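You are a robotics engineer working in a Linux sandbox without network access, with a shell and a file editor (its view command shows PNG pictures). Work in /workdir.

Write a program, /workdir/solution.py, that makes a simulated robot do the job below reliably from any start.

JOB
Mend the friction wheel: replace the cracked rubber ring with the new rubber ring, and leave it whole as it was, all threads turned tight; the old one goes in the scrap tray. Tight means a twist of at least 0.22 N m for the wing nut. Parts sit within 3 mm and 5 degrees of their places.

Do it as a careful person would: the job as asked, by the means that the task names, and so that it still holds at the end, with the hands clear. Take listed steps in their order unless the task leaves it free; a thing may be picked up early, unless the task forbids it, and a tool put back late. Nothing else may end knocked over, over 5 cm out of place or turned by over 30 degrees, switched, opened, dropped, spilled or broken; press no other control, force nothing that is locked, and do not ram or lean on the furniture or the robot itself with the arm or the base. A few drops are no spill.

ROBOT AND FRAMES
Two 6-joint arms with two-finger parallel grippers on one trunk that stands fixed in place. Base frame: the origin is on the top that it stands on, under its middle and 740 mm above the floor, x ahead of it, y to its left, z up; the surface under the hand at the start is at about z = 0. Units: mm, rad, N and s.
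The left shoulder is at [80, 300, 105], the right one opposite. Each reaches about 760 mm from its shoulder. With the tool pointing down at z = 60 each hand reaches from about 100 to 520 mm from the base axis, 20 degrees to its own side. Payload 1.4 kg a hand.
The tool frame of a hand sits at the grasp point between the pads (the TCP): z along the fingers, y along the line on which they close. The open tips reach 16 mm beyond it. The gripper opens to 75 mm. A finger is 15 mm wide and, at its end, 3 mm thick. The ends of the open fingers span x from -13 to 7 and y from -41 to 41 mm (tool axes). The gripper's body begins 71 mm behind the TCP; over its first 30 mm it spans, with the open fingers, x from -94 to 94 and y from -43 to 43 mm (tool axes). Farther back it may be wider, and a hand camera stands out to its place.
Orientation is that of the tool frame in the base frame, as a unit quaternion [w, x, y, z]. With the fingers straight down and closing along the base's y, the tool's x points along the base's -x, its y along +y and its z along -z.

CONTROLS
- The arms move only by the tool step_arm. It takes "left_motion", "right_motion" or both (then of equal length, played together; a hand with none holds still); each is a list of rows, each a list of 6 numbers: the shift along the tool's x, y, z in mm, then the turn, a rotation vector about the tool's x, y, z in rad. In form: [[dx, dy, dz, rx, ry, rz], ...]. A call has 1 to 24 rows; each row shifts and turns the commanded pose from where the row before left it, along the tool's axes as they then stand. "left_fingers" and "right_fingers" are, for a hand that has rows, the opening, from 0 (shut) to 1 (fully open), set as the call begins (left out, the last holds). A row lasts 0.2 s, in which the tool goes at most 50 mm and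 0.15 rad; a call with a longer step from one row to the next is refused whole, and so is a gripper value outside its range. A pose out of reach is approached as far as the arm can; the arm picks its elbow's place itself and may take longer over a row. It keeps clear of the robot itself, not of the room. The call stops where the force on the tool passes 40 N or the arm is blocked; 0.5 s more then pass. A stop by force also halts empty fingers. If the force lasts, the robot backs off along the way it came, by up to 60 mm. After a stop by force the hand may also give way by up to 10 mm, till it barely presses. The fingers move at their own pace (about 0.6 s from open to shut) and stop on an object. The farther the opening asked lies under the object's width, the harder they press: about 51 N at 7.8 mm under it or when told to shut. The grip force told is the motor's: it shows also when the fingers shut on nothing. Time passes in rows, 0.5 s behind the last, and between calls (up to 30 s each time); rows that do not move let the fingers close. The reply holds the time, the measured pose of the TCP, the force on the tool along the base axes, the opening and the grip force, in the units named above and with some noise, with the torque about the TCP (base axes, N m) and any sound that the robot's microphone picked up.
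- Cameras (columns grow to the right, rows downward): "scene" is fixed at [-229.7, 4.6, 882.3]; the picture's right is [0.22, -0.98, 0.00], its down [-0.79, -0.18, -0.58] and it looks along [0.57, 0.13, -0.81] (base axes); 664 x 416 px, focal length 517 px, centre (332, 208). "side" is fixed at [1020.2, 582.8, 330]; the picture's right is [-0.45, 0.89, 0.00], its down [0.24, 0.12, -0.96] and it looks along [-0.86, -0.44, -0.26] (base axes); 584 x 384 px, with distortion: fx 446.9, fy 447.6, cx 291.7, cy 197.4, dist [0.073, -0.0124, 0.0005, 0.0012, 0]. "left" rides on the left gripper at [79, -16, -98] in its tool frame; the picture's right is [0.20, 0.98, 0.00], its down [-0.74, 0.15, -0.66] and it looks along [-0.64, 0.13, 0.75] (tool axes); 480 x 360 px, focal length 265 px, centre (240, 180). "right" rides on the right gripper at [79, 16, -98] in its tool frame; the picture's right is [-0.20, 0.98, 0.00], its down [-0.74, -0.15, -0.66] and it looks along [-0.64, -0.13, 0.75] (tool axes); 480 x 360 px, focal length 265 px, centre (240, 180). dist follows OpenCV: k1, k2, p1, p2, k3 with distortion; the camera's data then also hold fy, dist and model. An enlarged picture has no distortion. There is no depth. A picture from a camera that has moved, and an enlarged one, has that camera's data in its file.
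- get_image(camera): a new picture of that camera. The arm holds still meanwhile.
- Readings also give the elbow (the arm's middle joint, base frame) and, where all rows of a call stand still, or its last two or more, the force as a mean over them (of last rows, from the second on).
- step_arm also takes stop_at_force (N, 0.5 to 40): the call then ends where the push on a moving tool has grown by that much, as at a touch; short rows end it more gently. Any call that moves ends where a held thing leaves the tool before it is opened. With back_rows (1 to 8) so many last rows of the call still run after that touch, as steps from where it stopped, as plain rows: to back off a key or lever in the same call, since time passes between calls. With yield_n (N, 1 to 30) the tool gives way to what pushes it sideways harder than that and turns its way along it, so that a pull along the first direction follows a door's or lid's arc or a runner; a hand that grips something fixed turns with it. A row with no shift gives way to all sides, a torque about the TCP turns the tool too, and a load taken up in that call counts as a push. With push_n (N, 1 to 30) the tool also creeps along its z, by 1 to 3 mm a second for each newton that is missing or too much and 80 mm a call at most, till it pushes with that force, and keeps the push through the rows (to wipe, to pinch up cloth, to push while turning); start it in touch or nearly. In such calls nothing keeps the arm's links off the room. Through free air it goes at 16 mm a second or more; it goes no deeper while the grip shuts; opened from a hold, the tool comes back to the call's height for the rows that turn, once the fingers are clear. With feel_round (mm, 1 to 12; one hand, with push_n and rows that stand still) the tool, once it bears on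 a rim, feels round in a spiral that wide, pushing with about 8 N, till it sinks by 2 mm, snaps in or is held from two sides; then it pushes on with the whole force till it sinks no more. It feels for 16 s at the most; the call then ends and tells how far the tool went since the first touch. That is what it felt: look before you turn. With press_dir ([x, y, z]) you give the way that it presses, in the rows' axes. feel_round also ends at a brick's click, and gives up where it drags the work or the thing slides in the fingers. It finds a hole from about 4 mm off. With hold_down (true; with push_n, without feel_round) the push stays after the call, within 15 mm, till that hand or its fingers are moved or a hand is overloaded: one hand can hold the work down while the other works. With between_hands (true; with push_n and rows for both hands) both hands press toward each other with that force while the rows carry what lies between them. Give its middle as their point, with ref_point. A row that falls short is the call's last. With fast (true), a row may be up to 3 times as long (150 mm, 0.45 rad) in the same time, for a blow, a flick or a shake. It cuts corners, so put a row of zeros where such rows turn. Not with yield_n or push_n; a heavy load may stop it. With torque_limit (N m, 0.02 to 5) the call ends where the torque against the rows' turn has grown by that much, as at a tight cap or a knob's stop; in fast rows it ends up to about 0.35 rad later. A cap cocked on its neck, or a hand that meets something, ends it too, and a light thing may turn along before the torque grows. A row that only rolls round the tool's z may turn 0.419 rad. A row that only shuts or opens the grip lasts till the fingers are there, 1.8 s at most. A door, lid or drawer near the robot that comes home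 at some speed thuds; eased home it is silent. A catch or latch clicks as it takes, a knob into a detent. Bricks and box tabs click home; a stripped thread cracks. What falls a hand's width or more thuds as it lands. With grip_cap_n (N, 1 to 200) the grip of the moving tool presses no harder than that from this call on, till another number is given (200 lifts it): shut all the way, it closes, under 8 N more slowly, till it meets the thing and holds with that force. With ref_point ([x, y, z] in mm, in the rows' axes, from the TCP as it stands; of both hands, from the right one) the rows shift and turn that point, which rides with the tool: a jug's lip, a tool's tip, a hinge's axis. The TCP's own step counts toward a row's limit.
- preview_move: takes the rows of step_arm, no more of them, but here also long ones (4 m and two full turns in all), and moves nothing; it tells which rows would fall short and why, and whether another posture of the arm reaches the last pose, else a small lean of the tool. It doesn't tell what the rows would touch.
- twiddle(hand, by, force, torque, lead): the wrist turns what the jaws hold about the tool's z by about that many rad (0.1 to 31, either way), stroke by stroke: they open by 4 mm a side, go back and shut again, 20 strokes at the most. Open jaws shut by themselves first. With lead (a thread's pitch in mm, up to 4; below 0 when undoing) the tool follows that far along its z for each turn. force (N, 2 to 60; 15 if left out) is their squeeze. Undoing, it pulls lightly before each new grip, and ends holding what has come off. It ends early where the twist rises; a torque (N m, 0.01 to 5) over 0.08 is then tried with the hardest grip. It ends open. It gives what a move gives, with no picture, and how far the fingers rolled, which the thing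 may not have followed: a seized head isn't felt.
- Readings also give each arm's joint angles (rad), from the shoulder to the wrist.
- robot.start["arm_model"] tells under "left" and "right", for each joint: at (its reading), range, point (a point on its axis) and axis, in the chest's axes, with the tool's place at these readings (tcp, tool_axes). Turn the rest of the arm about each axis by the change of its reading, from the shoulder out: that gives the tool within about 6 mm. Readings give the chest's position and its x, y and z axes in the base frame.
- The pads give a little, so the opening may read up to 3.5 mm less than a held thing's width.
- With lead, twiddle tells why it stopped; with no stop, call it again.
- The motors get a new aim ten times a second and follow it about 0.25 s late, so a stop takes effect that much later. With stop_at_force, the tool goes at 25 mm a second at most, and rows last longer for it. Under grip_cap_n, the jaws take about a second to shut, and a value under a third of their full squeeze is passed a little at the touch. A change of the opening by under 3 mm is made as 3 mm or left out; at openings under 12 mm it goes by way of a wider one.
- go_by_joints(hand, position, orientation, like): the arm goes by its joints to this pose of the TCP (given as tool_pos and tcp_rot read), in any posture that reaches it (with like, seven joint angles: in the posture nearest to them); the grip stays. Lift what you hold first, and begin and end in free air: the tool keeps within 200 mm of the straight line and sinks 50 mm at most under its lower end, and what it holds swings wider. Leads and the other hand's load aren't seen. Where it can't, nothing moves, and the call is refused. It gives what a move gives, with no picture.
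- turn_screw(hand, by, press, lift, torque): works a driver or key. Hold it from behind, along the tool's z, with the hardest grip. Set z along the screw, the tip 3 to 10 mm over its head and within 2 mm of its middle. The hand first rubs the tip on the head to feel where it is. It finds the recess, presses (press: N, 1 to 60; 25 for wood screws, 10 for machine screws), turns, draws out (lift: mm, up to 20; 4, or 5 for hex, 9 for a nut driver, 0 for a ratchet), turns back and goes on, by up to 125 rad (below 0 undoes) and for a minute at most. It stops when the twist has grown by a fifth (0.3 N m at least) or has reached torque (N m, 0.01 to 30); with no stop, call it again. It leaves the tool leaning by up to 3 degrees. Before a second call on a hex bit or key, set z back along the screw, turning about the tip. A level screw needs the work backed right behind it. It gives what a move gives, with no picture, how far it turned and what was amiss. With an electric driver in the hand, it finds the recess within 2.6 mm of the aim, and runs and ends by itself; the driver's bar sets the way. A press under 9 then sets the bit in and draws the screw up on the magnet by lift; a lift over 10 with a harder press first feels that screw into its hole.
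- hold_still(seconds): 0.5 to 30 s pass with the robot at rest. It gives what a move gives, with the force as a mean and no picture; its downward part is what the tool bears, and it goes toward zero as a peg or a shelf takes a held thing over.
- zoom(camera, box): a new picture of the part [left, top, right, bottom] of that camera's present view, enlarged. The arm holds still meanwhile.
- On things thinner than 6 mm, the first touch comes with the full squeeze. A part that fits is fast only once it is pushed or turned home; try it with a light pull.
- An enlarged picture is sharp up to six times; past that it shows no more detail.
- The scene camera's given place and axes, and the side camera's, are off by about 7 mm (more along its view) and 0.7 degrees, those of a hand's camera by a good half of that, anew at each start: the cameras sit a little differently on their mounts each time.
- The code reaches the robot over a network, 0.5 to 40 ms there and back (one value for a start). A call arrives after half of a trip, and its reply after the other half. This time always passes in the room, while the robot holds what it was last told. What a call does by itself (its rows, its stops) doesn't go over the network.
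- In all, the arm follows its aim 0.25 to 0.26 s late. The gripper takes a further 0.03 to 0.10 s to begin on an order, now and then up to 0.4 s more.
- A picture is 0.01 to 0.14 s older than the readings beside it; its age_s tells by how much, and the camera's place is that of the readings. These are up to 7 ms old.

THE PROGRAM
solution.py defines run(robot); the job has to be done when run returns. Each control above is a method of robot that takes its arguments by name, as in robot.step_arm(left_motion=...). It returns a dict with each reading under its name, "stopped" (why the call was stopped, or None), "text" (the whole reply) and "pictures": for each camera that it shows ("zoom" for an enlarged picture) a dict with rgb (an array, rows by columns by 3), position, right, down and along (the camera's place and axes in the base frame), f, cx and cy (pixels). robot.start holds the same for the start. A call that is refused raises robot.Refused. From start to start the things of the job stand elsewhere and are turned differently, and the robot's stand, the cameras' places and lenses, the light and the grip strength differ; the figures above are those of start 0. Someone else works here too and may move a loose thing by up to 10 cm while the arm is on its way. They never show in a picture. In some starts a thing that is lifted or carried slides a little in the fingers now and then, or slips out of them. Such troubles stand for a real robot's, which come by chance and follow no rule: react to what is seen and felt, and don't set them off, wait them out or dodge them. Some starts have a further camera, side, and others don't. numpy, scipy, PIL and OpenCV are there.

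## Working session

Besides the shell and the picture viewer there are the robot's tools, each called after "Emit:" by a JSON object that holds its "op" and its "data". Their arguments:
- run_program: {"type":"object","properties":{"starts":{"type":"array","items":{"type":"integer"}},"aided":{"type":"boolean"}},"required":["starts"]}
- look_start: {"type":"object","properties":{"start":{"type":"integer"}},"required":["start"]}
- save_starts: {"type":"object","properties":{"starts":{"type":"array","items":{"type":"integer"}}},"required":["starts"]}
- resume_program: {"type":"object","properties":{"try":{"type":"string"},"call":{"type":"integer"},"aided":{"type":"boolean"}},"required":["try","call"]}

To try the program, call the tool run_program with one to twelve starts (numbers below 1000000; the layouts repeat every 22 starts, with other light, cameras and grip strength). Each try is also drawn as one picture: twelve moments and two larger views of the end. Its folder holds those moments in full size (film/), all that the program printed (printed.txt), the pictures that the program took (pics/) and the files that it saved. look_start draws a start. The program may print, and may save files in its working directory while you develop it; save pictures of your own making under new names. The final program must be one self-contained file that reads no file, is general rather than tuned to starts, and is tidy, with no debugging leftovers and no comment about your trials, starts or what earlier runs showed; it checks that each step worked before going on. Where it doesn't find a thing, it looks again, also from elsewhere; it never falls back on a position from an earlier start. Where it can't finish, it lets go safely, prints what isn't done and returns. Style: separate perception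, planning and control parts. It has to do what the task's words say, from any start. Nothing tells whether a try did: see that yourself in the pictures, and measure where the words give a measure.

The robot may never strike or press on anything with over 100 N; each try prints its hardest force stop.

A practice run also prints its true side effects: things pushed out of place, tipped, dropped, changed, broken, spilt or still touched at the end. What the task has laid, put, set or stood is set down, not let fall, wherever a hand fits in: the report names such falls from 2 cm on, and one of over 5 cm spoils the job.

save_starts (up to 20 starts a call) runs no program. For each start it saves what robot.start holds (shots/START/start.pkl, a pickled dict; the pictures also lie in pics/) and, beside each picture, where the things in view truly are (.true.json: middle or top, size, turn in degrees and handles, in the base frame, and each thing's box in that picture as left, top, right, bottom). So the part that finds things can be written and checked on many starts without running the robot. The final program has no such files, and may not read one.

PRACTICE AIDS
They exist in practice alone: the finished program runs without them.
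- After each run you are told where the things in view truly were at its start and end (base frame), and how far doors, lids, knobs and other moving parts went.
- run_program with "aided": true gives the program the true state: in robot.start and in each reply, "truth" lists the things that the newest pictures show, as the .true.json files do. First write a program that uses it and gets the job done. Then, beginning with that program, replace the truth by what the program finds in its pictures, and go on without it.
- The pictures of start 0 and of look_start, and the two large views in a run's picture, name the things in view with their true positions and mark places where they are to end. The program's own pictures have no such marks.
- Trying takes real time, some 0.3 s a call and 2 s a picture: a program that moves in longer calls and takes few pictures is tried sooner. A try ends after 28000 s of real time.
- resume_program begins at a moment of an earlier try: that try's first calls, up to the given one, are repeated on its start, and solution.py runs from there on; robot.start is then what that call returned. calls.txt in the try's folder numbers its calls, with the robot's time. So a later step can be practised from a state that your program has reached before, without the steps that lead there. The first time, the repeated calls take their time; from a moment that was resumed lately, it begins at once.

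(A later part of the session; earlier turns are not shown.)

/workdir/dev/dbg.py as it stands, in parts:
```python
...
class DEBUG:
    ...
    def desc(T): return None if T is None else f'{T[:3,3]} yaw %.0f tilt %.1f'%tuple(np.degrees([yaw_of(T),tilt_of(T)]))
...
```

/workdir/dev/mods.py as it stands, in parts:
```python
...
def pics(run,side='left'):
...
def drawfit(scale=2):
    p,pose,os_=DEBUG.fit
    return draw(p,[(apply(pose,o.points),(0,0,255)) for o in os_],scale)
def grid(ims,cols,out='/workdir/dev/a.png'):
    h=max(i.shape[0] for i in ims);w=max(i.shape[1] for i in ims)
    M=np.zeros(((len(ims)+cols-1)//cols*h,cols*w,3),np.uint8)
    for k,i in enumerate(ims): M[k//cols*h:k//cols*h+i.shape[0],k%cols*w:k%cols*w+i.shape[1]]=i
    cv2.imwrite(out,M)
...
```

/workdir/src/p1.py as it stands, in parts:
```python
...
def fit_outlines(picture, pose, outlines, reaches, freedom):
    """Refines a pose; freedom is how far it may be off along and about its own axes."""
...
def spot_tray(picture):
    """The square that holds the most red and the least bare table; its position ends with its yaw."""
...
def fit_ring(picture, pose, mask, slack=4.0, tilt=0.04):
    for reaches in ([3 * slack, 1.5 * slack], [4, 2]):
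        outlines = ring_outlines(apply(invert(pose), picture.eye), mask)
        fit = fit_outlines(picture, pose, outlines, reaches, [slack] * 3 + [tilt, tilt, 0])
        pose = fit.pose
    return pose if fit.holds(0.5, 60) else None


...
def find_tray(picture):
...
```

Emit:
{"op": "run_program", "data": {"starts": [0,1,2,3,4,6,8,9,11,13,20,21], "aided": true}}

```text
start 0: the program ran to its end; ended at 61 s after 42 calls; force stops 0; side effects: none; picture: runs/017_start0/film.png
truly, at the start (base frame, mm): new rubber ring middle [258.0, -267.0, 8.0], turned 77.0 degrees; clamp plate middle [332.0, 92.0, 56.0], turned -135.0 degrees; wing nut middle [301.0, 60.0, 59.0], turned -135.0 degrees; wing nut middle [376.0, 80.0, 59.0], turned -135.0 degrees; wing nut middle [321.0, 135.0, 59.0], turned -135.0 degrees; cracked rubber ring middle [332.0, 92.0, 38.0], turned -135.0 degrees; scrap top [446.0, 331.0, 4.0], turned -147.0 degrees; scrap tray middle [446.0, 331.0, 15.0], turned -147.0 degrees; leaflet middle [606.0, -34.0, 133.0], turned -135.0 degrees
truly, at the end (base frame, mm): new rubber ring middle [258.0, -267.0, 8.0], turned 77.0 degrees; clamp plate middle [332.0, 92.0, 56.0], turned -135.0 degrees; wing nut middle [301.0, 60.0, 59.0], turned -135.0 degrees; wing nut middle [376.0, 80.0, 59.0], turned -135.0 degrees; wing nut middle [321.0, 135.0, 59.0], turned -135.0 degrees; cracked rubber ring middle [332.0, 92.0, 38.0], turned -135.0 degrees; scrap top [446.0, 331.0, 4.0], turned -147.0 degrees; scrap tray middle [446.0, 331.0, 15.0], turned -147.0 degrees
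Stopped, as there is no room on the table for the new ring. Not done: find the new ring; take off nut 1; take off nut 2; take off nut 3; take off the clamp plate; lay the cracked ring in the scrap tray; seat the new ring; put the clamp plate back; screw nut 1 back on; screw nut 2 back on; screw nut 3 back on; check that nut 1 is tight; check that nut 2 is tight; check that nut 3 is tight; check the mended wheel.

start 1: the program ran to its end; ended at 419 s after 200 calls; force stops 0; side effects: none; picture: runs/017_start1/film.png
truly, at the start (base frame, mm): new rubber ring middle [145.0, 78.0, 8.0], turned -43.0 degrees; clamp plate middle [332.0, 233.0, 56.0], turned -135.0 degrees; wing nut middle [301.0, 202.0, 59.0], turned -135.0 degrees; wing nut middle [376.0, 222.0, 59.0], turned -135.0 degrees; wing nut middle [321.0, 277.0, 59.0], turned -135.0 degrees; cracked rubber ring middle [332.0, 233.0, 38.0], turned -135.0 degrees; scrap top [473.0, 499.0, 4.0], turned -155.0 degrees; leaflet middle [591.0, 147.0, 133.0], turned -149.0 degrees; scrap tray middle [473.0, 499.0, 15.0], turned -155.0 degrees
truly, at the end (base frame, mm): new rubber ring middle [145.0, 78.0, 8.0], turned -43.0 degrees; clamp plate middle [333.0, 233.0, 69.0], turned -127.0 degrees; wing nut middle [275.0, 425.0, 10.0], turned -172.0 degrees; wing nut middle [325.0, 369.0, 10.0], turned 173.0 degrees; cracked rubber ring middle [332.0, 233.0, 38.0], turned -135.0 degrees; scrap top [473.0, 499.0, 4.0], turned -155.0 degrees; scrap tray middle [473.0, 499.0, 15.0], turned -155.0 degrees; leaflet middle [591.0, 147.0, 133.0], turned -149.0 degrees
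Stopped, as there is no room on the table for the plate. Not done: take off the clamp plate; lay the cracked ring in the scrap tray; seat the new ring; put the clamp plate back; screw nut 1 back on; screw nut 2 back on; screw nut 3 back on; check that nut 1 is tight; check that nut 2 is tight; check that nut 3 is tight; check the mended wheel.

start 2: the program ran to its end; ended at 380 s after 178 calls; force stops 0; side effects: none; picture: runs/017_start2/film.png
truly, at the start (base frame, mm): new rubber ring middle [147.0, -128.0, 8.0], turned -113.0 degrees; clamp plate middle [297.0, 127.0, 56.0], turned -135.0 degrees; wing nut middle [265.0, 95.0, 59.0], turned -135.0 degrees; wing nut middle [340.0, 116.0, 59.0], turned -135.0 degrees; wing nut middle [285.0, 171.0, 59.0], turned -135.0 degrees; cracked rubber ring middle [297.0, 127.0, 38.0], turned -135.0 degrees; scrap top [492.0, 270.0, 4.0], turned -167.0 degrees; scrap tray middle [492.0, 270.0, 15.0], turned -167.0 degrees; leaflet middle [551.0, -69.0, 133.0], turned -135.0 degrees
truly, at the end (base frame, mm): new rubber ring middle [147.0, -128.0, 8.0], turned -113.0 degrees; clamp plate middle [297.0, 127.0, 56.0], turned -135.0 degrees; wing nut middle [246.0, 117.0, 55.0], turned 42.0 degrees; wing nut middle [340.0, 116.0, 59.0], turned -135.0 degrees; wing nut middle [268.0, 256.0, 10.0], turned -34.0 degrees; cracked rubber ring middle [297.0, 127.0, 38.0], turned -135.0 degrees; scrap top [492.0, 270.0, 4.0], turned -167.0 degrees; scrap tray middle [492.0, 270.0, 15.0], turned -167.0 degrees; leaflet middle [551.0, -69.0, 133.0], turned -135.0 degrees
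Stopped, as the fingers lost nut 2. Not done: take off nut 2; take off nut 3; take off the clamp plate; lay the cracked ring in the scrap tray; seat the new ring; put the clamp plate back; screw nut 1 back on; screw nut 2 back on; screw nut 3 back on; check that nut 1 is tight; check that nut 2 is tight; check that nut 3 is tight; check the mended wheel.

start 3: the program ran to its end; ended at 656 s after 335 calls; force stops 0; side effects: none; picture: runs/017_start3/film.png
truly, at the start (base frame, mm): new rubber ring middle [203.0, -145.0, 8.0], turned 104.0 degrees; clamp plate middle [368.0, 198.0, 56.0], turned -135.0 degrees; wing nut middle [336.0, 166.0, 59.0], turned -135.0 degrees; wing nut middle [411.0, 186.0, 59.0], turned -135.0 degrees; wing nut middle [356.0, 241.0, 59.0], turned -135.0 degrees; cracked rubber ring middle [368.0, 198.0, 38.0], turned -135.0 degrees; scrap top [589.0, 397.0, 4.0], turned -145.0 degrees; scrap tray middle [589.0, 397.0, 15.0], turned -145.0 degrees; leaflet middle [617.0, 36.0, 133.0], turned -133.0 degrees
truly, at the end (base frame, mm): new rubber ring middle [207.0, 7.0, 8.0], turned 99.0 degrees; clamp plate middle [272.0, 425.0, 10.0], turned -82.0 degrees; wing nut middle [325.0, 74.0, 10.0], turned -41.0 degrees; wing nut middle [427.0, 318.0, 10.0], turned -3.0 degrees; wing nut middle [351.0, 329.0, 10.0], turned -175.0 degrees; cracked rubber ring middle [368.0, 198.0, 38.0], turned -135.0 degrees; scrap top [589.0, 397.0, 4.0], turned -145.0 degrees; scrap tray middle [589.0, 397.0, 15.0], turned -145.0 degrees
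Stopped, as the old ring isn't where it was. Not done: lay the cracked ring in the scrap tray; seat the new ring; put the clamp plate back; screw nut 1 back on; screw nut 2 back on; screw nut 3 back on; check that nut 1 is tight; check that nut 2 is tight; check that nut 3 is tight; check the mended wheel.

start 4: the program ran to its end; ended at 494 s after 230 calls; force stops 0; side effects: none; picture: runs/017_start4/film.png
truly, at the start (base frame, mm): new rubber ring middle [200.0, 57.0, 8.0], turned -154.0 degrees; clamp plate middle [438.0, 198.0, 56.0], turned -135.0 degrees; wing nut middle [407.0, 166.0, 59.0], turned -135.0 degrees; wing nut middle [482.0, 186.0, 59.0], turned -135.0 degrees; wing nut middle [427.0, 241.0, 59.0], turned -135.0 degrees; cracked rubber ring middle [438.0, 198.0, 38.0], turned -135.0 degrees; scrap top [661.0, 441.0, 4.0], turned -151.0 degrees; scrap tray middle [661.0, 441.0, 15.0], turned -151.0 degrees; leaflet middle [612.0, -21.0, 133.0], turned -144.0 degrees
truly, at the end (base frame, mm): new rubber ring middle [200.0, 57.0, 8.0], turned -154.0 degrees; clamp plate middle [304.0, 406.0, 10.0], turned -96.0 degrees; wing nut middle [333.0, 122.0, 10.0], turned -40.0 degrees; wing nut middle [309.0, 192.0, 10.0], turned 136.0 degrees; wing nut middle [400.0, 324.0, 10.0], turned 162.0 degrees; cracked rubber ring middle [438.0, 198.0, 38.0], turned -135.0 degrees; scrap top [661.0, 441.0, 4.0], turned -151.0 degrees
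Stopped, as the left arm can't take the old ring to its place. Not done: lay the cracked ring in the scrap tray; seat the new ring; put the clamp plate back; screw nut 1 back on; screw nut 2 back on; screw nut 3 back on; check that nut 1 is tight; check that nut 2 is tight; check that nut 3 is tight; check the mended wheel.

start 6: the program ran to its end; ended at 677 s after 343 calls; force stops 0; side effects: none; picture: runs/017_start6/film.png
truly, at the start (base frame, mm): new rubber ring middle [264.0, -153.0, 8.0], turned -15.0 degrees; clamp plate middle [438.0, 198.0, 56.0], turned -135.0 degrees; wing nut middle [407.0, 166.0, 59.0], turned -135.0 degrees; wing nut middle [482.0, 186.0, 59.0], turned -135.0 degrees; wing nut middle [427.0, 241.0, 59.0], turned -135.0 degrees; cracked rubber ring middle [438.0, 198.0, 38.0], turned -135.0 degrees; scrap top [613.0, 403.0, 4.0], turned -160.0 degrees; scrap tray middle [613.0, 403.0, 15.0], turned -160.0 degrees; leaflet middle [692.0, 66.0, 133.0], turned -136.0 degrees
truly, at the end (base frame, mm): new rubber ring middle [206.0, 11.0, 8.0], turned 2.0 degrees; clamp plate middle [317.0, 416.0, 10.0], turned -88.0 degrees; wing nut middle [349.0, 103.0, 10.0], turned 124.0 degrees; wing nut middle [310.0, 184.0, 10.0], turned 134.0 degrees; wing nut middle [401.0, 325.0, 10.0], turned -173.0 degrees; cracked rubber ring middle [438.0, 198.0, 38.0], turned -135.0 degrees; scrap top [613.0, 403.0, 4.0], turned -160.0 degrees; scrap tray middle [613.0, 403.0, 15.0], turned -160.0 degrees
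Stopped, as the old ring isn't where it was. Not done: lay the cracked ring in the scrap tray; seat the new ring; put the clamp plate back; screw nut 1 back on; screw nut 2 back on; screw nut 3 back on; check that nut 1 is tight; check that nut 2 is tight; check that nut 3 is tight; check the mended wheel.

start 8: the program ran to its end; ended at 419 s after 203 calls; force stops 0; side effects: none; picture: runs/017_start8/film.png
truly, at the start (base frame, mm): new rubber ring middle [261.0, 30.0, 8.0], turned -8.0 degrees; clamp plate middle [438.0, 198.0, 56.0], turned -135.0 degrees; wing nut middle [407.0, 166.0, 59.0], turned -135.0 degrees; wing nut middle [482.0, 186.0, 59.0], turned -135.0 degrees; wing nut middle [427.0, 241.0, 59.0], turned -135.0 degrees; cracked rubber ring middle [438.0, 198.0, 38.0], turned -135.0 degrees; scrap top [653.0, 319.0, 4.0], turned -118.0 degrees; scrap tray middle [653.0, 319.0, 15.0], turned -118.0 degrees; leaflet middle [606.0, -94.0, 133.0], turned -135.0 degrees
truly, at the end (base frame, mm): new rubber ring middle [261.0, 30.0, 8.0], turned -8.0 degrees; clamp plate middle [443.0, 196.0, 69.0], turned -128.0 degrees; wing nut middle [345.0, 366.0, 10.0], turned 173.0 degrees; wing nut middle [374.0, 437.0, 10.0], turned -177.0 degrees; wing nut middle [406.0, 326.0, 10.0], turned 163.0 degrees; cracked rubber ring middle [438.0, 198.0, 38.0], turned -135.0 degrees; scrap top [653.0, 319.0, 4.0], turned -118.0 degrees; leaflet middle [606.0, -94.0, 133.0], turned -135.0 degrees
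Stopped, as there is no room on the table for the plate. Not done: take off the clamp plate; lay the cracked ring in the scrap tray; seat the new ring; put the clamp plate back; screw nut 1 back on; screw nut 2 back on; screw nut 3 back on; check that nut 1 is tight; check that nut 2 is tight; check that nut 3 is tight; check the mended wheel.

start 9: the program ran to its end; ended at 495 s after 238 calls; force stops 0; side effects: none; picture: runs/017_start9/film.png
truly, at the start (base frame, mm): new rubber ring middle [281.0, 237.0, 8.0], turned 50.0 degrees; clamp plate middle [438.0, 198.0, 56.0], turned -135.0 degrees; wing nut middle [407.0, 166.0, 59.0], turned -135.0 degrees; wing nut middle [482.0, 186.0, 59.0], turned -135.0 degrees; wing nut middle [427.0, 241.0, 59.0], turned -135.0 degrees; cracked rubber ring middle [438.0, 198.0, 38.0], turned -135.0 degrees; scrap top [681.0, 305.0, 4.0], turned -134.0 degrees; scrap tray middle [681.0, 305.0, 15.0], turned -134.0 degrees; leaflet middle [557.0, -68.0, 133.0], turned -126.0 degrees
truly, at the end (base frame, mm): new rubber ring middle [281.0, 237.0, 8.0], turned 50.0 degrees; clamp plate middle [277.0, 2.0, 10.0], turned -166.0 degrees; wing nut middle [344.0, 107.0, 10.0], turned 125.0 degrees; wing nut middle [423.0, 384.0, 10.0], turned 173.0 degrees; wing nut middle [386.0, 319.0, 10.0], turned 162.0 degrees; cracked rubber ring middle [438.0, 198.0, 38.0], turned -135.0 degrees; scrap top [681.0, 305.0, 4.0], turned -134.0 degrees; leaflet middle [557.0, -68.0, 133.0], turned -126.0 degrees
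Stopped, as the old ring isn't where it was. Not done: lay the cracked ring in the scrap tray; seat the new ring; put the clamp plate back; screw nut 1 back on; screw nut 2 back on; screw nut 3 back on; check that nut 1 is tight; check that nut 2 is tight; check that nut 3 is tight; check the mended wheel.

start 11: the program ran to its end; ended at 244 s after 126 calls; force stops 0; side effects: none; picture: runs/017_start11/film.png
truly, at the start (base frame, mm): new rubber ring middle [301.0, 294.0, 8.0], turned 139.0 degrees; clamp plate middle [332.0, 163.0, 56.0], turned -135.0 degrees; wing nut middle [301.0, 131.0, 59.0], turned -135.0 degrees; wing nut middle [376.0, 151.0, 59.0], turned -135.0 degrees; wing nut middle [321.0, 206.0, 59.0], turned -135.0 degrees; cracked rubber ring middle [332.0, 163.0, 38.0], turned -135.0 degrees; scrap top [572.0, 349.0, 4.0], turned -148.0 degrees; scrap tray middle [572.0, 349.0, 15.0], turned -148.0 degrees; leaflet middle [577.0, -24.0, 133.0], turned -141.0 degrees
truly, at the end (base frame, mm): new rubber ring middle [301.0, 294.0, 8.0], turned 139.0 degrees; clamp plate middle [332.0, 163.0, 56.0], turned -135.0 degrees; wing nut middle [301.0, 131.0, 59.0], turned -135.0 degrees; wing nut middle [376.0, 151.0, 59.0], turned -135.0 degrees; wing nut middle [351.0, 198.0, 55.0], turned -93.0 degrees; cracked rubber ring middle [332.0, 163.0, 38.0], turned -135.0 degrees; scrap top [572.0, 349.0, 4.0], turned -148.0 degrees; scrap tray middle [572.0, 349.0, 15.0], turned -148.0 degrees
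Stopped, as the fingers lost nut 1. Not done: take off nut 1; take off nut 2; take off nut 3; take off the clamp plate; lay the cracked ring in the scrap tray; seat the new ring; put the clamp plate back; screw nut 1 back on; screw nut 2 back on; screw nut 3 back on; check that nut 1 is tight; check that nut 2 is tight; check that nut 3 is tight; check the mended wheel.

start 13: the program ran to its end; ended at 470 s after 237 calls; force stops 1, the hardest at 40 N; side effects: none; picture: runs/017_start13/film.png
truly, at the start (base frame, mm): new rubber ring middle [256.0, 250.0, 8.0], turned 76.0 degrees; clamp plate middle [368.0, 127.0, 56.0], turned -135.0 degrees; wing nut middle [336.0, 95.0, 59.0], turned -135.0 degrees; wing nut middle [411.0, 116.0, 59.0], turned -135.0 degrees; wing nut middle [356.0, 171.0, 59.0], turned -135.0 degrees; cracked rubber ring middle [368.0, 127.0, 38.0], turned -135.0 degrees; scrap top [514.0, 309.0, 4.0], turned -135.0 degrees; scrap tray middle [514.0, 309.0, 15.0], turned -135.0 degrees; leaflet middle [618.0, -14.0, 133.0], turned -116.0 degrees
truly, at the end (base frame, mm): new rubber ring middle [256.0, 250.0, 8.0], turned 76.0 degrees; clamp plate middle [368.0, 127.0, 56.0], turned -135.0 degrees; wing nut middle [351.0, 90.0, 55.0], turned 99.0 degrees; wing nut middle [411.0, 116.0, 59.0], turned -135.0 degrees; wing nut middle [235.0, 120.0, 10.0], turned -40.0 degrees; cracked rubber ring middle [368.0, 127.0, 38.0], turned -135.0 degrees; scrap top [514.0, 309.0, 4.0], turned -135.0 degrees; scrap tray middle [514.0, 309.0, 15.0], turned -135.0 degrees
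Stopped, as nut 2 is nowhere to be seen. Not done: take off nut 2; take off nut 3; take off the clamp plate; lay the cracked ring in the scrap tray; seat the new ring; put the clamp plate back; screw nut 1 back on; screw nut 2 back on; screw nut 3 back on; check that nut 1 is tight; check that nut 2 is tight; check that nut 3 is tight; check the mended wheel.

start 20: the program ran to its end; ended at 448 s after 232 calls; force stops 0; side effects: none; picture: runs/017_start20/film.png
truly, at the start (base frame, mm): new rubber ring middle [252.0, -234.0, 8.0], turned 130.0 degrees; clamp plate middle [368.0, 127.0, 56.0], turned -135.0 degrees; wing nut middle [336.0, 95.0, 59.0], turned -135.0 degrees; wing nut middle [411.0, 116.0, 59.0], turned -135.0 degrees; wing nut middle [356.0, 171.0, 59.0], turned -135.0 degrees; cracked rubber ring middle [368.0, 127.0, 38.0], turned -135.0 degrees; scrap top [518.0, 392.0, 4.0], turned -162.0 degrees; scrap tray middle [518.0, 392.0, 15.0], turned -162.0 degrees; leaflet middle [599.0, -9.0, 133.0], turned -117.0 degrees
truly, at the end (base frame, mm): new rubber ring middle [217.0, -8.0, 8.0], turned -150.0 degrees; clamp plate middle [368.0, 127.0, 56.0], turned -135.0 degrees; wing nut middle [355.0, 88.0, 55.0], turned 76.0 degrees; wing nut middle [411.0, 116.0, 59.0], turned -135.0 degrees; wing nut middle [365.0, 262.0, 10.0], turned 173.0 degrees; cracked rubber ring middle [368.0, 127.0, 38.0], turned -135.0 degrees; scrap top [518.0, 392.0, 4.0], turned -162.0 degrees; scrap tray middle [518.0, 392.0, 15.0], turned -162.0 degrees
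Stopped, as the fingers lost nut 2. Not done: take off nut 2; take off nut 3; take off the clamp plate; lay the cracked ring in the scrap tray; seat the new ring; put the clamp plate back; screw nut 1 back on; screw nut 2 back on; screw nut 3 back on; check that nut 1 is tight; check that nut 2 is tight; check that nut 3 is tight; check the mended wheel.

start 21: the program ran to its end; ended at 495 s after 249 calls; force stops 0; side effects: none; picture: runs/017_start21/film.png
truly, at the start (base frame, mm): new rubber ring middle [558.0, -378.0, 8.0], turned 67.0 degrees; clamp plate middle [368.0, -127.0, 56.0], turned -45.0 degrees; wing nut middle [400.0, -159.0, 59.0], turned -45.0 degrees; wing nut middle [379.0, -84.0, 59.0], turned -45.0 degrees; wing nut middle [324.0, -139.0, 59.0], turned -45.0 degrees; cracked rubber ring middle [368.0, -127.0, 38.0], turned -45.0 degrees; scrap top [260.0, 81.0, 4.0], turned -35.0 degrees; scrap tray middle [260.0, 81.0, 15.0], turned -35.0 degrees; leaflet middle [625.0, 66.0, 133.0], turned -49.0 degrees
truly, at the end (base frame, mm): new rubber ring middle [558.0, -378.0, 8.0], turned 67.0 degrees; clamp plate middle [298.0, -294.0, 10.0], turned -67.0 degrees; wing nut middle [418.0, -250.0, 10.0], turned -13.0 degrees; wing nut middle [242.0, -84.0, 10.0], turned 28.0 degrees; wing nut middle [248.0, -174.0, 10.0], turned -167.0 degrees; cracked rubber ring middle [368.0, -127.0, 38.0], turned -45.0 degrees; scrap top [260.0, 81.0, 4.0], turned -35.0 degrees; scrap tray middle [260.0, 81.0, 15.0], turned -35.0 degrees
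Stopped, as the old ring isn't where it was. Not done: lay the cracked ring in the scrap tray; seat the new ring; put the clamp plate back; screw nut 1 back on; screw nut 2 back on; screw nut 3 back on; check that nut 1 is tight; check that nut 2 is tight; check that nut 3 is tight; check the mended wheel.
```

```bash
cd /workdir; for s in 2 11 13 20; do echo "--- $s"; grep -B7 -A2 -m1 MISSED runs/017_start$s/out.txt | cut -c1-200; done; echo; grep -h "SLIP\|MISSED" runs/017*/out.txt | cut -d']' -f2 | cut -c1-60 | sort | uniq -c; grep "SLIP" runs/017*/out.txt; grep -h "off at" runs/017*/out.txt | cut -c1-170; grep -h real runs/017*/out.txt
```

```text
--- 2
[114 276s]   ~stroke 54.8  o 14.4 F [  0.6   0.1 -11.1] T -0.04 p [ 0.1  1.  -1.3] h 89 ([265, 95, 65], 24.0, 0)
[115 280s]   ~regrip  o 30.4 F [-0.4 -0.5  1.3] T 0.01 p [0.7 1.4 2.2] h -90 ([265, 95, 65], 24.0, 0)
[116 284s]   ~stroke 55.5  o 13.6 F [ 0.4 -0.7 -8.4] T -0.02 p [-0.7  0.1  2.3] h 90 ([265, 95, 66], -156.0, 0)
[117 288s]   ~regrip  o 29.6 F [ 0.2 -0.2  0.7] T 0.01 p [-0.1 -1.2  0.1] h -90 ([265, 95, 66], -156.0, 0)
[118 292s]   ~stroke 56.1  o 14.0 F [ 0.2  0.3 -1. ] T 0.02 p [-1.6  2.2  8.4] h 89 ([262, 96, 74], 25.0, 1)
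[119 295s]   ~regrip  o 29.8 F [ 0.1 -1.8  5.9] T 0.04 p [0.3 0.9 4. ] h -90 ([254, 115, 56], 57.0, 94)
[120 299s]   ~stroke 56.7  o 0.0 F [-0.2 -0.3  0.1] T -0.01 p [-0.6 -0.9  7.1] h 90 ([250, 116, 55], 42.0, 99)
[120 299s] MISSED the fingers lost nut 2
[124 305s] wings 135.0 ([250, 116, 55], 42.0, 99)
[126 307s] wings 150.0 ([250, 116, 55], 42.0, 99)
--- 11
[64 132s]   ~regrip  o 30.3 F [ 1.6 -0.3  1.1] T -0.02 p [0.7 0.2 0.9] h -90 ([321, 206, 65], -131.0, 0)
[65 136s]   ~stroke 54.9  o 14.1 F [  0.3  -2.4 -10.2] T 0.01 p [-1.   0.9  1. ] h 89 ([321, 206, 65], 48.0, 0)
[66 139s]   ~regrip  o 30.1 F [-1.2  1.3 -0.7] T -0.07 p [ 0.4  0.1 -1.2] h -90 ([321, 206, 65], 48.0, 0)
[67 143s]   ~stroke 55.5  o 14.5 F [ 0.2 -0.2 -0.2] T -0.03 p [0.2 0.7 9.2] h 89 ([321, 206, 77], -131.0, 0)
[68 146s]   ~regrip  o 30.4 F [0.7 0.1 1.2] T -0.02 p [-0.2  2.2 -0.4] h -90 ([321, 206, 66], -131.0, 0)
[69 149s] TEXT ['stopped in row 9 (left hand): the held thing left the tool; the commanded pose is now the measured one'] 0.0
[69 149s]   ~stroke 56.2 STOP o 0.0 F [ 1.6  0.  -0.8] T -0.05 p [11.4 -3.6 -2.5] h 30 ([321, 206, 66], -136.0, 0)
[69 149s] MISSED the fingers lost nut 1
[73 153s] wings 51.0 ([321, 206, 66], -129.0, 0)
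[75 157s] wings 51.0 ([321, 206, 66], -129.0, 0)
--- 13
[66 145s]   ~regrip  o 30.4 F [-1.9  0.2 -0.8] T -0.02 p [-1.1  0.5  0.1] h -90 ([356, 171, 65], 43.0, 0)
[67 149s]   ~stroke 55.5  o 14.1 F [-1.6 -0.5 -8.8] T -0.05 p [-1.9  2.   1.2] h 89 ([356, 171, 66], -137.0, 0)
[68 152s]   ~regrip  o 30.1 F [ 0.  -0.3  0.8] T 0.02 p [ 0.1 -0.1  0.5] h -90 ([356, 171, 66], -137.0, 0)
[69 156s]   ~stroke 56.1  o 14.1 F [ 0.9 -0.4 -0.6] T 0.01 p [0.3 0.3 9.7] h 89 ([357, 170, 76], 43.0, 1)
[70 160s]   ~regrip  o 29.9 F [-0.1  0.3  0.7] T 0.02 p [ 0.8 -1.   0.5] h -90 ([356, 171, 66], 45.0, 0)
[71 162s] TEXT ['stopped in row 9 (left hand): the held thing left the tool; the commanded pose is now the measured one'] 0.0
[71 162s]   ~stroke 56.7 STOP o 0.0 F [ 1.5 -0.4  0.5] T 0.01 p [14.3 -3.8 -0.4] h 25 ([356, 171, 66], 37.0, 0)
[71 162s] MISSED the fingers lost nut 1
[75 167s] wings 72.0 ([356, 171, 66], 71.0, 0)
[77 170s] wings 69.0 ([356, 171, 66], 71.0, 0)
--- 20
[100 188s]   ~regrip  o 30.0 F [ 0.4 -1.6  0.1] T 0.01 p [-0.5  1.3 -0.2] h -90 ([356, 171, 65], 43.0, 0)
[101 191s]   ~stroke 55.5  o 14.1 F [ 0.  -1.7 -8.3] T -0.04 p [-2.  -2.1  1.3] h 90 ([356, 171, 66], -136.0, 0)
[102 195s]   ~regrip  o 30.1 F [0.5 0.4 1.4] T 0.04 p [0.2 0.4 1.1] h -90 ([356, 171, 66], -136.0, 0)
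[103 198s]   ~stroke 56.1  o 13.9 F [1.  0.5 0.2] T -0.04 p [-1.2 -1.1  9.4] h 90 ([356, 172, 75], 44.0, 0)
[104 202s]   ~regrip  o 29.9 F [-0.2  0.1  1.1] T 0.01 p [-0.6  0.2 -0.4] h -90 ([356, 171, 66], 44.0, 0)
[105 204s] TEXT ['stopped in row 9 (left hand): the held thing left the tool; the commanded pose is now the measured one'] 0.0
[105 204s]   ~stroke 56.8 STOP o 0.0 F [ 1.2 -1.7 -0.4] T -0.03 p [11.7 -4.3 -2.8] h 34 ([356, 171, 66], 39.0, 0)
[105 204s] MISSED the fingers lost nut 1
[109 209s] wings 84.0 ([356, 171, 66], 88.0, 0)
[111 211s] wings 87.0 ([356, 171, 66], 88.0, 0)

      3  MISSED nut 2 is nowhere to be seen
      1  MISSED the arm was held up: stopped in row 2 (left hand): t
     17  MISSED the fingers lost nut 1
     15  MISSED the fingers lost nut 2
      1  MISSED the fingers lost nut 3
      1  MISSED the nut 2 slipped out of the fingers
     24  MISSED the old ring isn't where it was
      1  SLIP nut 2 [309.9  93.2  76.9
runs/017_start13/out.txt:[170 367s] SLIP nut 2 [309.9  93.2  76.9] yaw 70 tilt 0.2 ([352, 86, 55], 77.0, 119)
[65 143s] off at 56.2  o 14.4 F [ 0.8  0.1 -0.7] T 0.01 p [328.  279.   86.8] h 90 ([320, 277, 80], -116.0, 0)
[115 261s] off at 56.2  o 13.7 F [-0.2 -0.9 -1.4] T -0.02 p [308.9 202.5  87. ] h 90 ([300, 200, 76], -133.0, 1)
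[165 380s] off at 56.2  o 14.4 F [ 0.5  0.2 -0.9] T -0.03 p [381.6 223.7  86.7] h 90 ([374, 222, 77], -125.0, 1)
[105 221s] off at 57.0  o 14.3 F [-0.2  0.4 -0.1] T 0.04 p [329.1 167.1  85.4] h 109 ([358, 170, 77], 89.0, 1)
[169 365s] off at 56.9  o 13.0 F [ 2.1 -0.6  0.4] T 0.0 p [311.5  92.6  88.7] h 109 ([341, 95, 77], 51.0, 2)
[66 160s] off at 56.7  o 14.4 F [-0.7  0.8 -0.8] T 0.0 p [288.7 170.6  86.8] h 90 ([287, 171, 79], 38.0, 0)
[117 222s] off at 57.0  o 15.3 F [-0.1  0.9 -0.7] T 0.03 p [348.5 169.1  86.8] h 110 ([356, 171, 79], -94.0, 1)
[67 153s] off at 56.7  o 13.4 F [ 0.4  0.1 -0.9] T 0.01 p [388.8 -86.1  86.1] h 90 ([378, -85, 73], 102.0, 0)
[121 282s] off at 57.0  o 13.8 F [ 1.2  2.1 -0.6] T -0.01 p [ 333.4 -141.2   85.4] h 90 ([323, -140, 75], -79.0, 1)
[175 405s] off at 56.6  o 13.9 F [-0.2 -0.3 -0.2] T 0.01 p [ 407.9 -161.    84.8] h 90 ([398, -160, 75], 91.0, 0)
[130 244s] off at 56.3  o 15.3 F [-0.5  0.4 -0.8] T -0.04 p [356.6 243.4  86.6] h 110 ([358, 241, 79], -82.0, 0)
[195 400s] off at 56.9  o 14.7 F [ 0.2  0.8 -1.4] T -0.03 p [337.3 167.8  87.2] h 110 ([338, 166, 77], 84.0, 1)
[261 558s] off at 56.9  o 15.3 F [-0.8  0.3 -0.2] T 0.0 p [410.  187.8  85.8] h 90 ([410, 186, 77], 68.0, 1)
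[65 147s] off at 56.2  o 14.2 F [ 0.2 -0.1  0. ] T 0.0 p [434.7 243.4  86.7] h 90 ([427, 242, 78], -120.0, 1)
[130 297s] off at 56.9  o 14.9 F [-0.4 -0.1 -1.4] T 0.0 p [414.8 168.6  86.8] h 90 ([407, 166, 78], 62.0, 0)
[182 431s] off at 56.2  o 14.2 F [-0.2  0.7 -0.1] T 0.0 p [491.4 189.1  85.1] h 90 ([483, 187, 75], -126.0, 1)
[164 306s] off at 57.0  o 14.8 F [ 0.3  0.3 -1.2] T 0.0 p [422.6 243.6  85.9] h 109 ([427, 242, 78], -79.0, 1)
[217 438s] off at 56.2  o 14.5 F [ 0.   0.6 -0.5] T 0.03 p [402.1 168.4  84.6] h 89 ([405, 166, 78], -133.0, 0)
[271 568s] off at 56.2  o 14.5 F [-0.7  0.3 -0.7] T -0.03 p [480.3 188.3  89.1] h 90 ([483, 185, 82], -127.0, 1)
[67 142s] off at 56.2  o 14.3 F [ 0.  -0.4 -0.5] T 0.02 p [417.5 239.9  85.4] h 90 ([427, 240, 77], -120.0, 1)
[118 260s] off at 56.1  o 13.4 F [ 0.1  0.4 -0.5] T -0.02 p [394.9 165.3  85.5] h 90 ([405, 166, 75], -133.0, 0)
[169 379s] off at 56.2  o 13.9 F [-0.1 -1.   0. ] T 0.01 p [472.6 184.9  91.5] h 90 ([482, 186, 82], -126.0, 1)
[65 143s] off at 56.2  o 13.9 F [ 0.9 -0.9 -0.5] T -0.01 p [427.2 243.1  85.1] h 90 ([427, 241, 77], -121.0, 0)
[117 266s] off at 56.2  o 13.9 F [-0.5 -0.1 -0.8] T 0.0 p [406.6 170.4  87. ] h 89 ([405, 167, 78], -133.0, 0)
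[166 386s] off at 56.2  o 13.9 F [ 0.7 -0.7 -0.7] T -0.01 p [485.1 189.9  90.8] h 90 ([484, 188, 81], -126.0, 1)
[42 61s] real 90.74669146537781
[200 419s] real 599.2413372993469
[126 244s] real 349.28612208366394
[237 470s] real 677.7675187587738
[178 380s] real 516.2377591133118
[232 448s] real 648.6792883872986
[249 495s] real 756.9837350845337
[335 656s] real 920.8794629573822
[230 494s] real 711.3143072128296
[343 677s] real 1025.3220961093903
[203 419s] real 606.5061848163605
[238 495s] real 740.5507833957672
```

```bash
cd /workdir; cat runs/017*/out.txt | grep '~stroke' | python -c "
import sys,re,numpy as np
R=[]
for l in sys.stdin:
    m=re.search(r'stroke ([\d.]+).* o ([\d.]+) F \[(.*?)\] T .* p \[(.*?)\]',l)
    R.append([float(m[1]),float(m[2])]+[float(v) for v in m[3].split()]+[float(v) for v in m[4].split()])
R=np.array(R);np.set_printoptions(precision=1,suppress=True,linewidth=200)
k=(R[:,0]<55.4)&(R[:,1]>11)&(R[:,1]<18)
print(k.sum());print(np.percentile(R[k],[0,1,50,99,100],axis=0))
"; cat runs/017*/out.txt | grep '~regrip' | python -c "
import sys,re,numpy as np
R=[]
for l in sys.stdin:
    m=re.search(r'o ([\d.]+) F \[(.*?)\] T .* p \[(.*?)\]',l)
    R.append([float(m[1])]+[float(v) for v in m[2].split()]+[float(v) for v in m[3].split()])
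R=np.array(R);np.set_printoptions(precision=1,suppress=True,linewidth=200)
print(len(R));print(np.percentile(R,[0,1,50,99,100],axis=0))
"; for s in 3 6 9 21 4; do grep -A6 "===== lay" runs/017_start$s/out.txt | cut -c1-200; done
```

```text
328
[[ 48.5  12.9  -5.4  -3.9 -14.2  -3.1  -3.2  -2.7]
 [ 48.5  13.3  -4.3  -2.7 -12.9  -2.7  -3.   -1.6]
 [ 51.7  14.3  -0.7  -0.8  -7.8  -1.1  -0.5   0.9]
 [ 54.9  15.4   2.2   1.1  -4.7   0.4   2.    3.8]
 [ 55.   15.5   4.    1.4  -4.3   0.8   2.5   5.7]]
357
[[29.4 -2.8 -2.8 -1.2 -2.5 -2.2 -2.6]
 [29.4 -1.9 -2.  -0.8 -1.9 -1.5 -2.2]
 [30.   0.5 -0.2  0.6  0.1  0.2  0.1]
 [30.6  3.7  1.8  2.   1.6  2.2  4. ]
 [30.6  4.7  2.2  5.9  2.5  2.5  6.3]]
[299 600s] ===== lay the cracked ring in the scrap tray (ck 10)
[301 603s] locate tray 0.92 [586.6 397.7   0. ] yaw 35 tilt 0.0 [([589, 397, 15], -145.0, 0)]
[301 603s] plan old ring (0.3, 1, 2, 3) roll -10
[303 607s] close None [([368, 198, 38], -135.0, 0)]
[303 607s] MISSED the old ring isn't where it was
[306 610s] locate tray 0.93 [586.  398.4   0. ] yaw 35 tilt 0.0 [([589, 397, 15], -145.0, 0)]
[306 610s] plan old ring (0.3, 1, 2, 3) roll -10
[307 609s] ===== lay the cracked ring in the scrap tray (ck 10)
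[309 612s] locate tray 0.92 [610.5 404.4   0. ] yaw 20 tilt 0.0 [([613, 403, 15], -160.0, 0)]
[309 612s] plan old ring (0.45, -1, 2, 0) roll 10
[311 618s] close None [([438, 198, 38], -135.0, 0)]
[311 618s] MISSED the old ring isn't where it was
[314 622s] locate tray 0.92 [610.6 407.    0. ] yaw 21 tilt 0.0 [([613, 403, 15], -160.0, 0)]
[314 622s] plan old ring (0.45, -1, 2, 0) roll 10
[202 426s] ===== lay the cracked ring in the scrap tray (ck 10)
[204 430s] locate tray 0.95 [682.5 307.    0. ] yaw 46 tilt 0.0 [([681, 305, 15], -134.0, 0)]
[204 430s] plan old ring (0.65, 1, 2, 2) roll -10
[206 437s] close None [([438, 198, 38], -135.0, 0)]
[206 437s] MISSED the old ring isn't where it was
[209 440s] locate tray 0.95 [682.3 307.6   0. ] yaw 46 tilt 0.0 [([681, 305, 15], -134.0, 0)]
[209 440s] plan old ring (0.65, 1, 2, 2) roll -10
[213 447s] ===== lay the cracked ring in the scrap tray (ck 10)
[215 450s] locate tray 0.82 [275.3  86.7   0. ] yaw 52 tilt 0.0 [([260, 81, 15], -35.0, 0)]
[215 450s] plan old ring (0.0, 1, 0, 3) roll 0
[217 454s] close None [([368, -127, 38], -45.0, 0)]
[217 454s] MISSED the old ring isn't where it was
[220 457s] locate tray 0.81 [272.5  88.1   0. ] yaw 55 tilt 0.0 [([260, 81, 15], -35.0, 0)]
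[220 457s] plan old ring (0.0, 1, 0, 3) roll 0
[220 474s] ===== lay the cracked ring in the scrap tray (ck 10)
[224 479s] locate tray 0.36 [717.8 451.8   0. ] yaw 29 tilt 0.0 [([661, 441, 15], -151.0, 0)]
[224 479s] FAILED the left arm can't take the old ring to its place
[230 494s] real 711.3143072128296
```

```bash
cd /workdir; cat > dev/t1.py <<'EOF'
exec(open('dev/mods.py').read())
ims=[]
for s in (3,6,9,21):
    run=f'017_start{s}'
    i=int([l for l in open(f'runs/{run}/out.txt') if '] close' in l and 'None' in l][0][1:].split()[0])
    p=[p for p in pics(run) if p.index==i][0]
    T=pickle.load(open(f'runs/{run}/ck_10.pkl','rb'))['table']['things']
    print(fit_ring(p,T['old ring'],'brown'))
    pic,pose,os_=DEBUG.fit
    f=fit_outlines(p,pose,os_,[2],[4,4,4,.04,.04,0]);print(f.support,f.seen)
    ims.append(drawfit(1.5))
grid(ims,2)
EOF
python dev/t1.py
```

```text
None
[62  3] [62 83]
None
[58  0] [65 92]
None
[25  2] [58 69]
None
[72  0] [ 76 105]
```

View /workdir/dev/a.png

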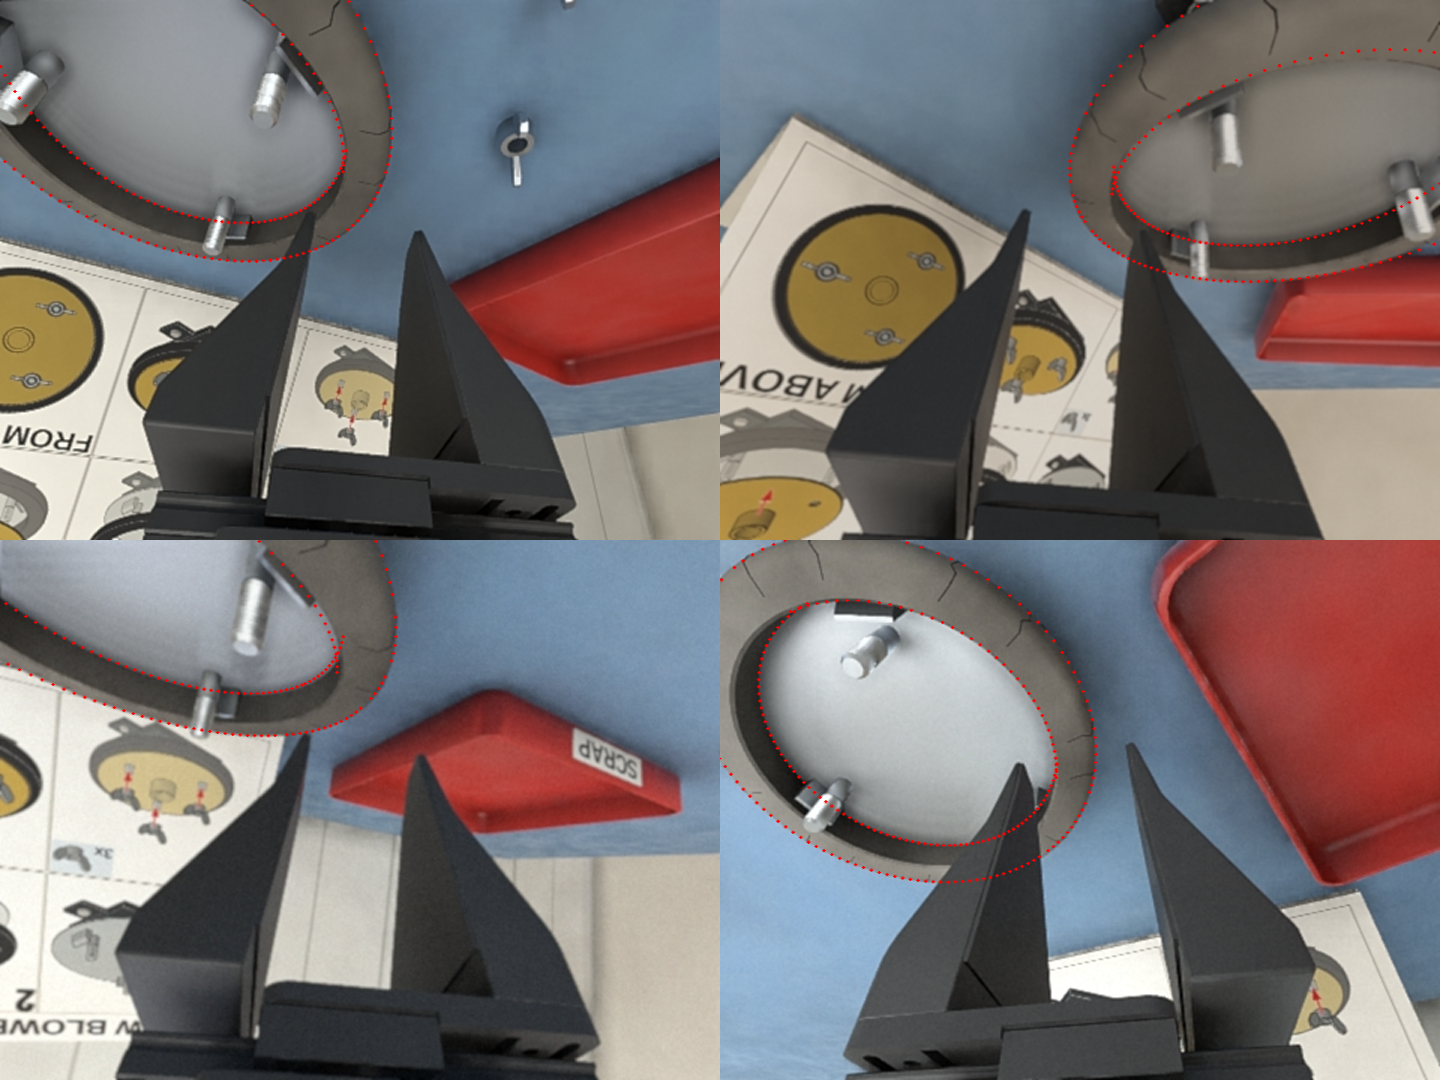

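```bash
cd /workdir; grep "locate tray" runs/017*/out.txt runs/016*/out.txt| awk -F: '{if(c[$1]++<3)print}' | cut -c6-140; cat > dev/t1.py <<'EOF'
exec(open('dev/mods.py').read())
ims=[]
for run,idx in (('017_start4',(20,222,224)),('016_start14',(20,)),('017_start21',(20,215))):
    for p in pics(run):
        if p.index in idx:
            print(run,p.index,spot_tray(p),DEBUG.desc(find_tray(p)))
            ims.append(drawfit(1))
grid(ims,3)
EOF
python dev/t1.py
```

```text
017_start0/out.txt:[20 31s] locate tray 0.74 [422.6 335.1   0. ] yaw 32 tilt 0.0 [([446, 331, 15], -147.0, 0)]
017_start1/out.txt:[20 30s] locate tray 0.88 [483.8 502.7   0. ] yaw 25 tilt 0.0 [([473, 499, 15], -155.0, 0)]
017_start11/out.txt:[22 30s] locate tray 0.82 [568.4 354.8   0. ] yaw 32 tilt 0.0 [([572, 349, 15], -148.0, 0)]
017_start13/out.txt:[22 32s] locate tray 0.88 [491.6 303.    0. ] yaw 44 tilt 0.0 [([514, 309, 15], -135.0, 0)]
017_start2/out.txt:[20 30s] locate tray 0.87 [493.7 270.4   0. ] yaw 13 tilt 0.0 [([492, 270, 15], -167.0, 0)]
017_start20/out.txt:[20 30s] locate tray 0.81 [513.3 393.3   0. ] yaw 17 tilt 0.0 [([518, 392, 15], -162.0, 0)]
017_start21/out.txt:[20 30s] locate tray 0.83 [270.9  89.2   0. ] yaw 55 tilt 0.0 [([260, 81, 15], -35.0, 0)]
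017_start21/out.txt:[215 450s] locate tray 0.82 [275.3  86.7   0. ] yaw 52 tilt 0.0 [([260, 81, 15], -35.0, 0)]
017_start21/out.txt:[220 457s] locate tray 0.81 [272.5  88.1   0. ] yaw 55 tilt 0.0 [([260, 81, 15], -35.0, 0)]
017_start3/out.txt:[20 29s] locate tray 0.93 [586.1 399.    0. ] yaw 35 tilt 0.0 [([589, 397, 15], -145.0, 0)]
017_start3/out.txt:[301 603s] locate tray 0.92 [586.6 397.7   0. ] yaw 35 tilt 0.0 [([589, 397, 15], -145.0, 0)]
017_start3/out.txt:[306 610s] locate tray 0.93 [586.  398.4   0. ] yaw 35 tilt 0.0 [([589, 397, 15], -145.0, 0)]
017_start4/out.txt:[20 31s] locate tray 1.00 [693.8 465.2   0. ] yaw 30 tilt 0.0 [([661, 441, 15], -151.0, 0)]
017_start4/out.txt:[224 479s] locate tray 0.36 [717.8 451.8   0. ] yaw 29 tilt 0.0 [([661, 441, 15], -151.0, 0)]
017_start6/out.txt:[20 30s] locate tray 0.91 [607.6 406.6   0. ] yaw 21 tilt 0.0 [([613, 403, 15], -160.0, 0)]
017_start6/out.txt:[309 612s] locate tray 0.92 [610.5 404.4   0. ] yaw 20 tilt 0.0 [([613, 403, 15], -160.0, 0)]
017_start6/out.txt:[314 622s] locate tray 0.92 [610.6 407.    0. ] yaw 21 tilt 0.0 [([613, 403, 15], -160.0, 0)]
017_start8/out.txt:[20 28s] locate tray 0.94 [652.6 319.8   0. ] yaw 62 tilt 0.0 [([653, 319, 15], -118.0, 0)]
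017_start9/out.txt:[20 29s] locate tray 0.93 [682.4 308.1   0. ] yaw 46 tilt 0.0 [([681, 305, 15], -134.0, 0)]
017_start9/out.txt:[204 430s] locate tray 0.95 [682.5 307.    0. ] yaw 46 tilt 0.0 [([681, 305, 15], -134.0, 0)]
017_start9/out.txt:[209 440s] locate tray 0.95 [682.3 307.6   0. ] yaw 46 tilt 0.0 [([681, 305, 15], -134.0, 0)]
016_start0/out.txt:[20 32s] locate tray 0.74 [422.7 335.8   0. ] yaw 32 tilt 0.0 [([446, 331, 15], -147.0, 0)]
016_start0/out.txt:[31 49s] locate tray 0.81 [420.7 333.5   0. ] yaw 31 tilt 0.0 [([446, 331, 15], -147.0, 0)]
016_start0/out.txt:[42 66s] locate tray 0.81 [420.9 333.8   0. ] yaw 32 tilt 0.0 [([446, 331, 15], -147.0, 0)]
016_start14/out.txt:[20 32s] locate tray 0.91 None [([599, 260, 15], -146.0, 0)]
016_start14/out.txt:[23 34s] locate tray 0.92 [591.4 266.8   0. ] yaw 35 tilt 0.0 [([599, 260, 15], -146.0, 0)]
016_start14/out.txt:[208 417s] locate tray 0.91 [585.1 261.5   0. ] yaw 35 tilt 0.0 [([599, 260, 15], -146.0, 0)]
016_start21/out.txt:[20 31s] locate tray 0.83 [271.9  88.1   0. ] yaw 55 tilt 0.0 [([260, 81, 15], -35.0, 0)]
016_start4/out.txt:[20 32s] locate tray 1.00 [681.4 455.1   0. ] yaw 30 tilt 0.0 [([661, 441, 15], -151.0, 0)]
017_start4 20 Spot(position=array([715.  , 465.  ,   0.  ,   0.44]), score=np.float32(1.0)) [693.76 465.2    0.  ] yaw 30 tilt 0.0
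017_start4 222 Spot(position=array([605.  , 410.  ,   0.  ,   0.44]), score=np.float32(0.35775128)) [593.27 394.62   0.  ] yaw 27 tilt 0.0
017_start4 224 Spot(position=array([750.  , 455.  ,   0.  ,   0.52]), score=np.float32(0.878187)) [717.84 451.81   0.  ] yaw 29 tilt 0.0
016_start14 20 Spot(position=array([605.  , 270.  ,   0.  ,   0.61]), score=np.float32(0.91124934)) None
017_start21 20 Spot(position=array([275.  , 100.  ,   0.  ,   0.96]), score=np.float32(0.8298474)) [270.88  89.24   0.  ] yaw 55 tilt 0.0
017_start21 215 Spot(position=array([285.  ,  95.  ,   0.  ,   0.96]), score=np.float32(0.8168457)) [275.32  86.65   0.  ] yaw 52 tilt 0.0
```

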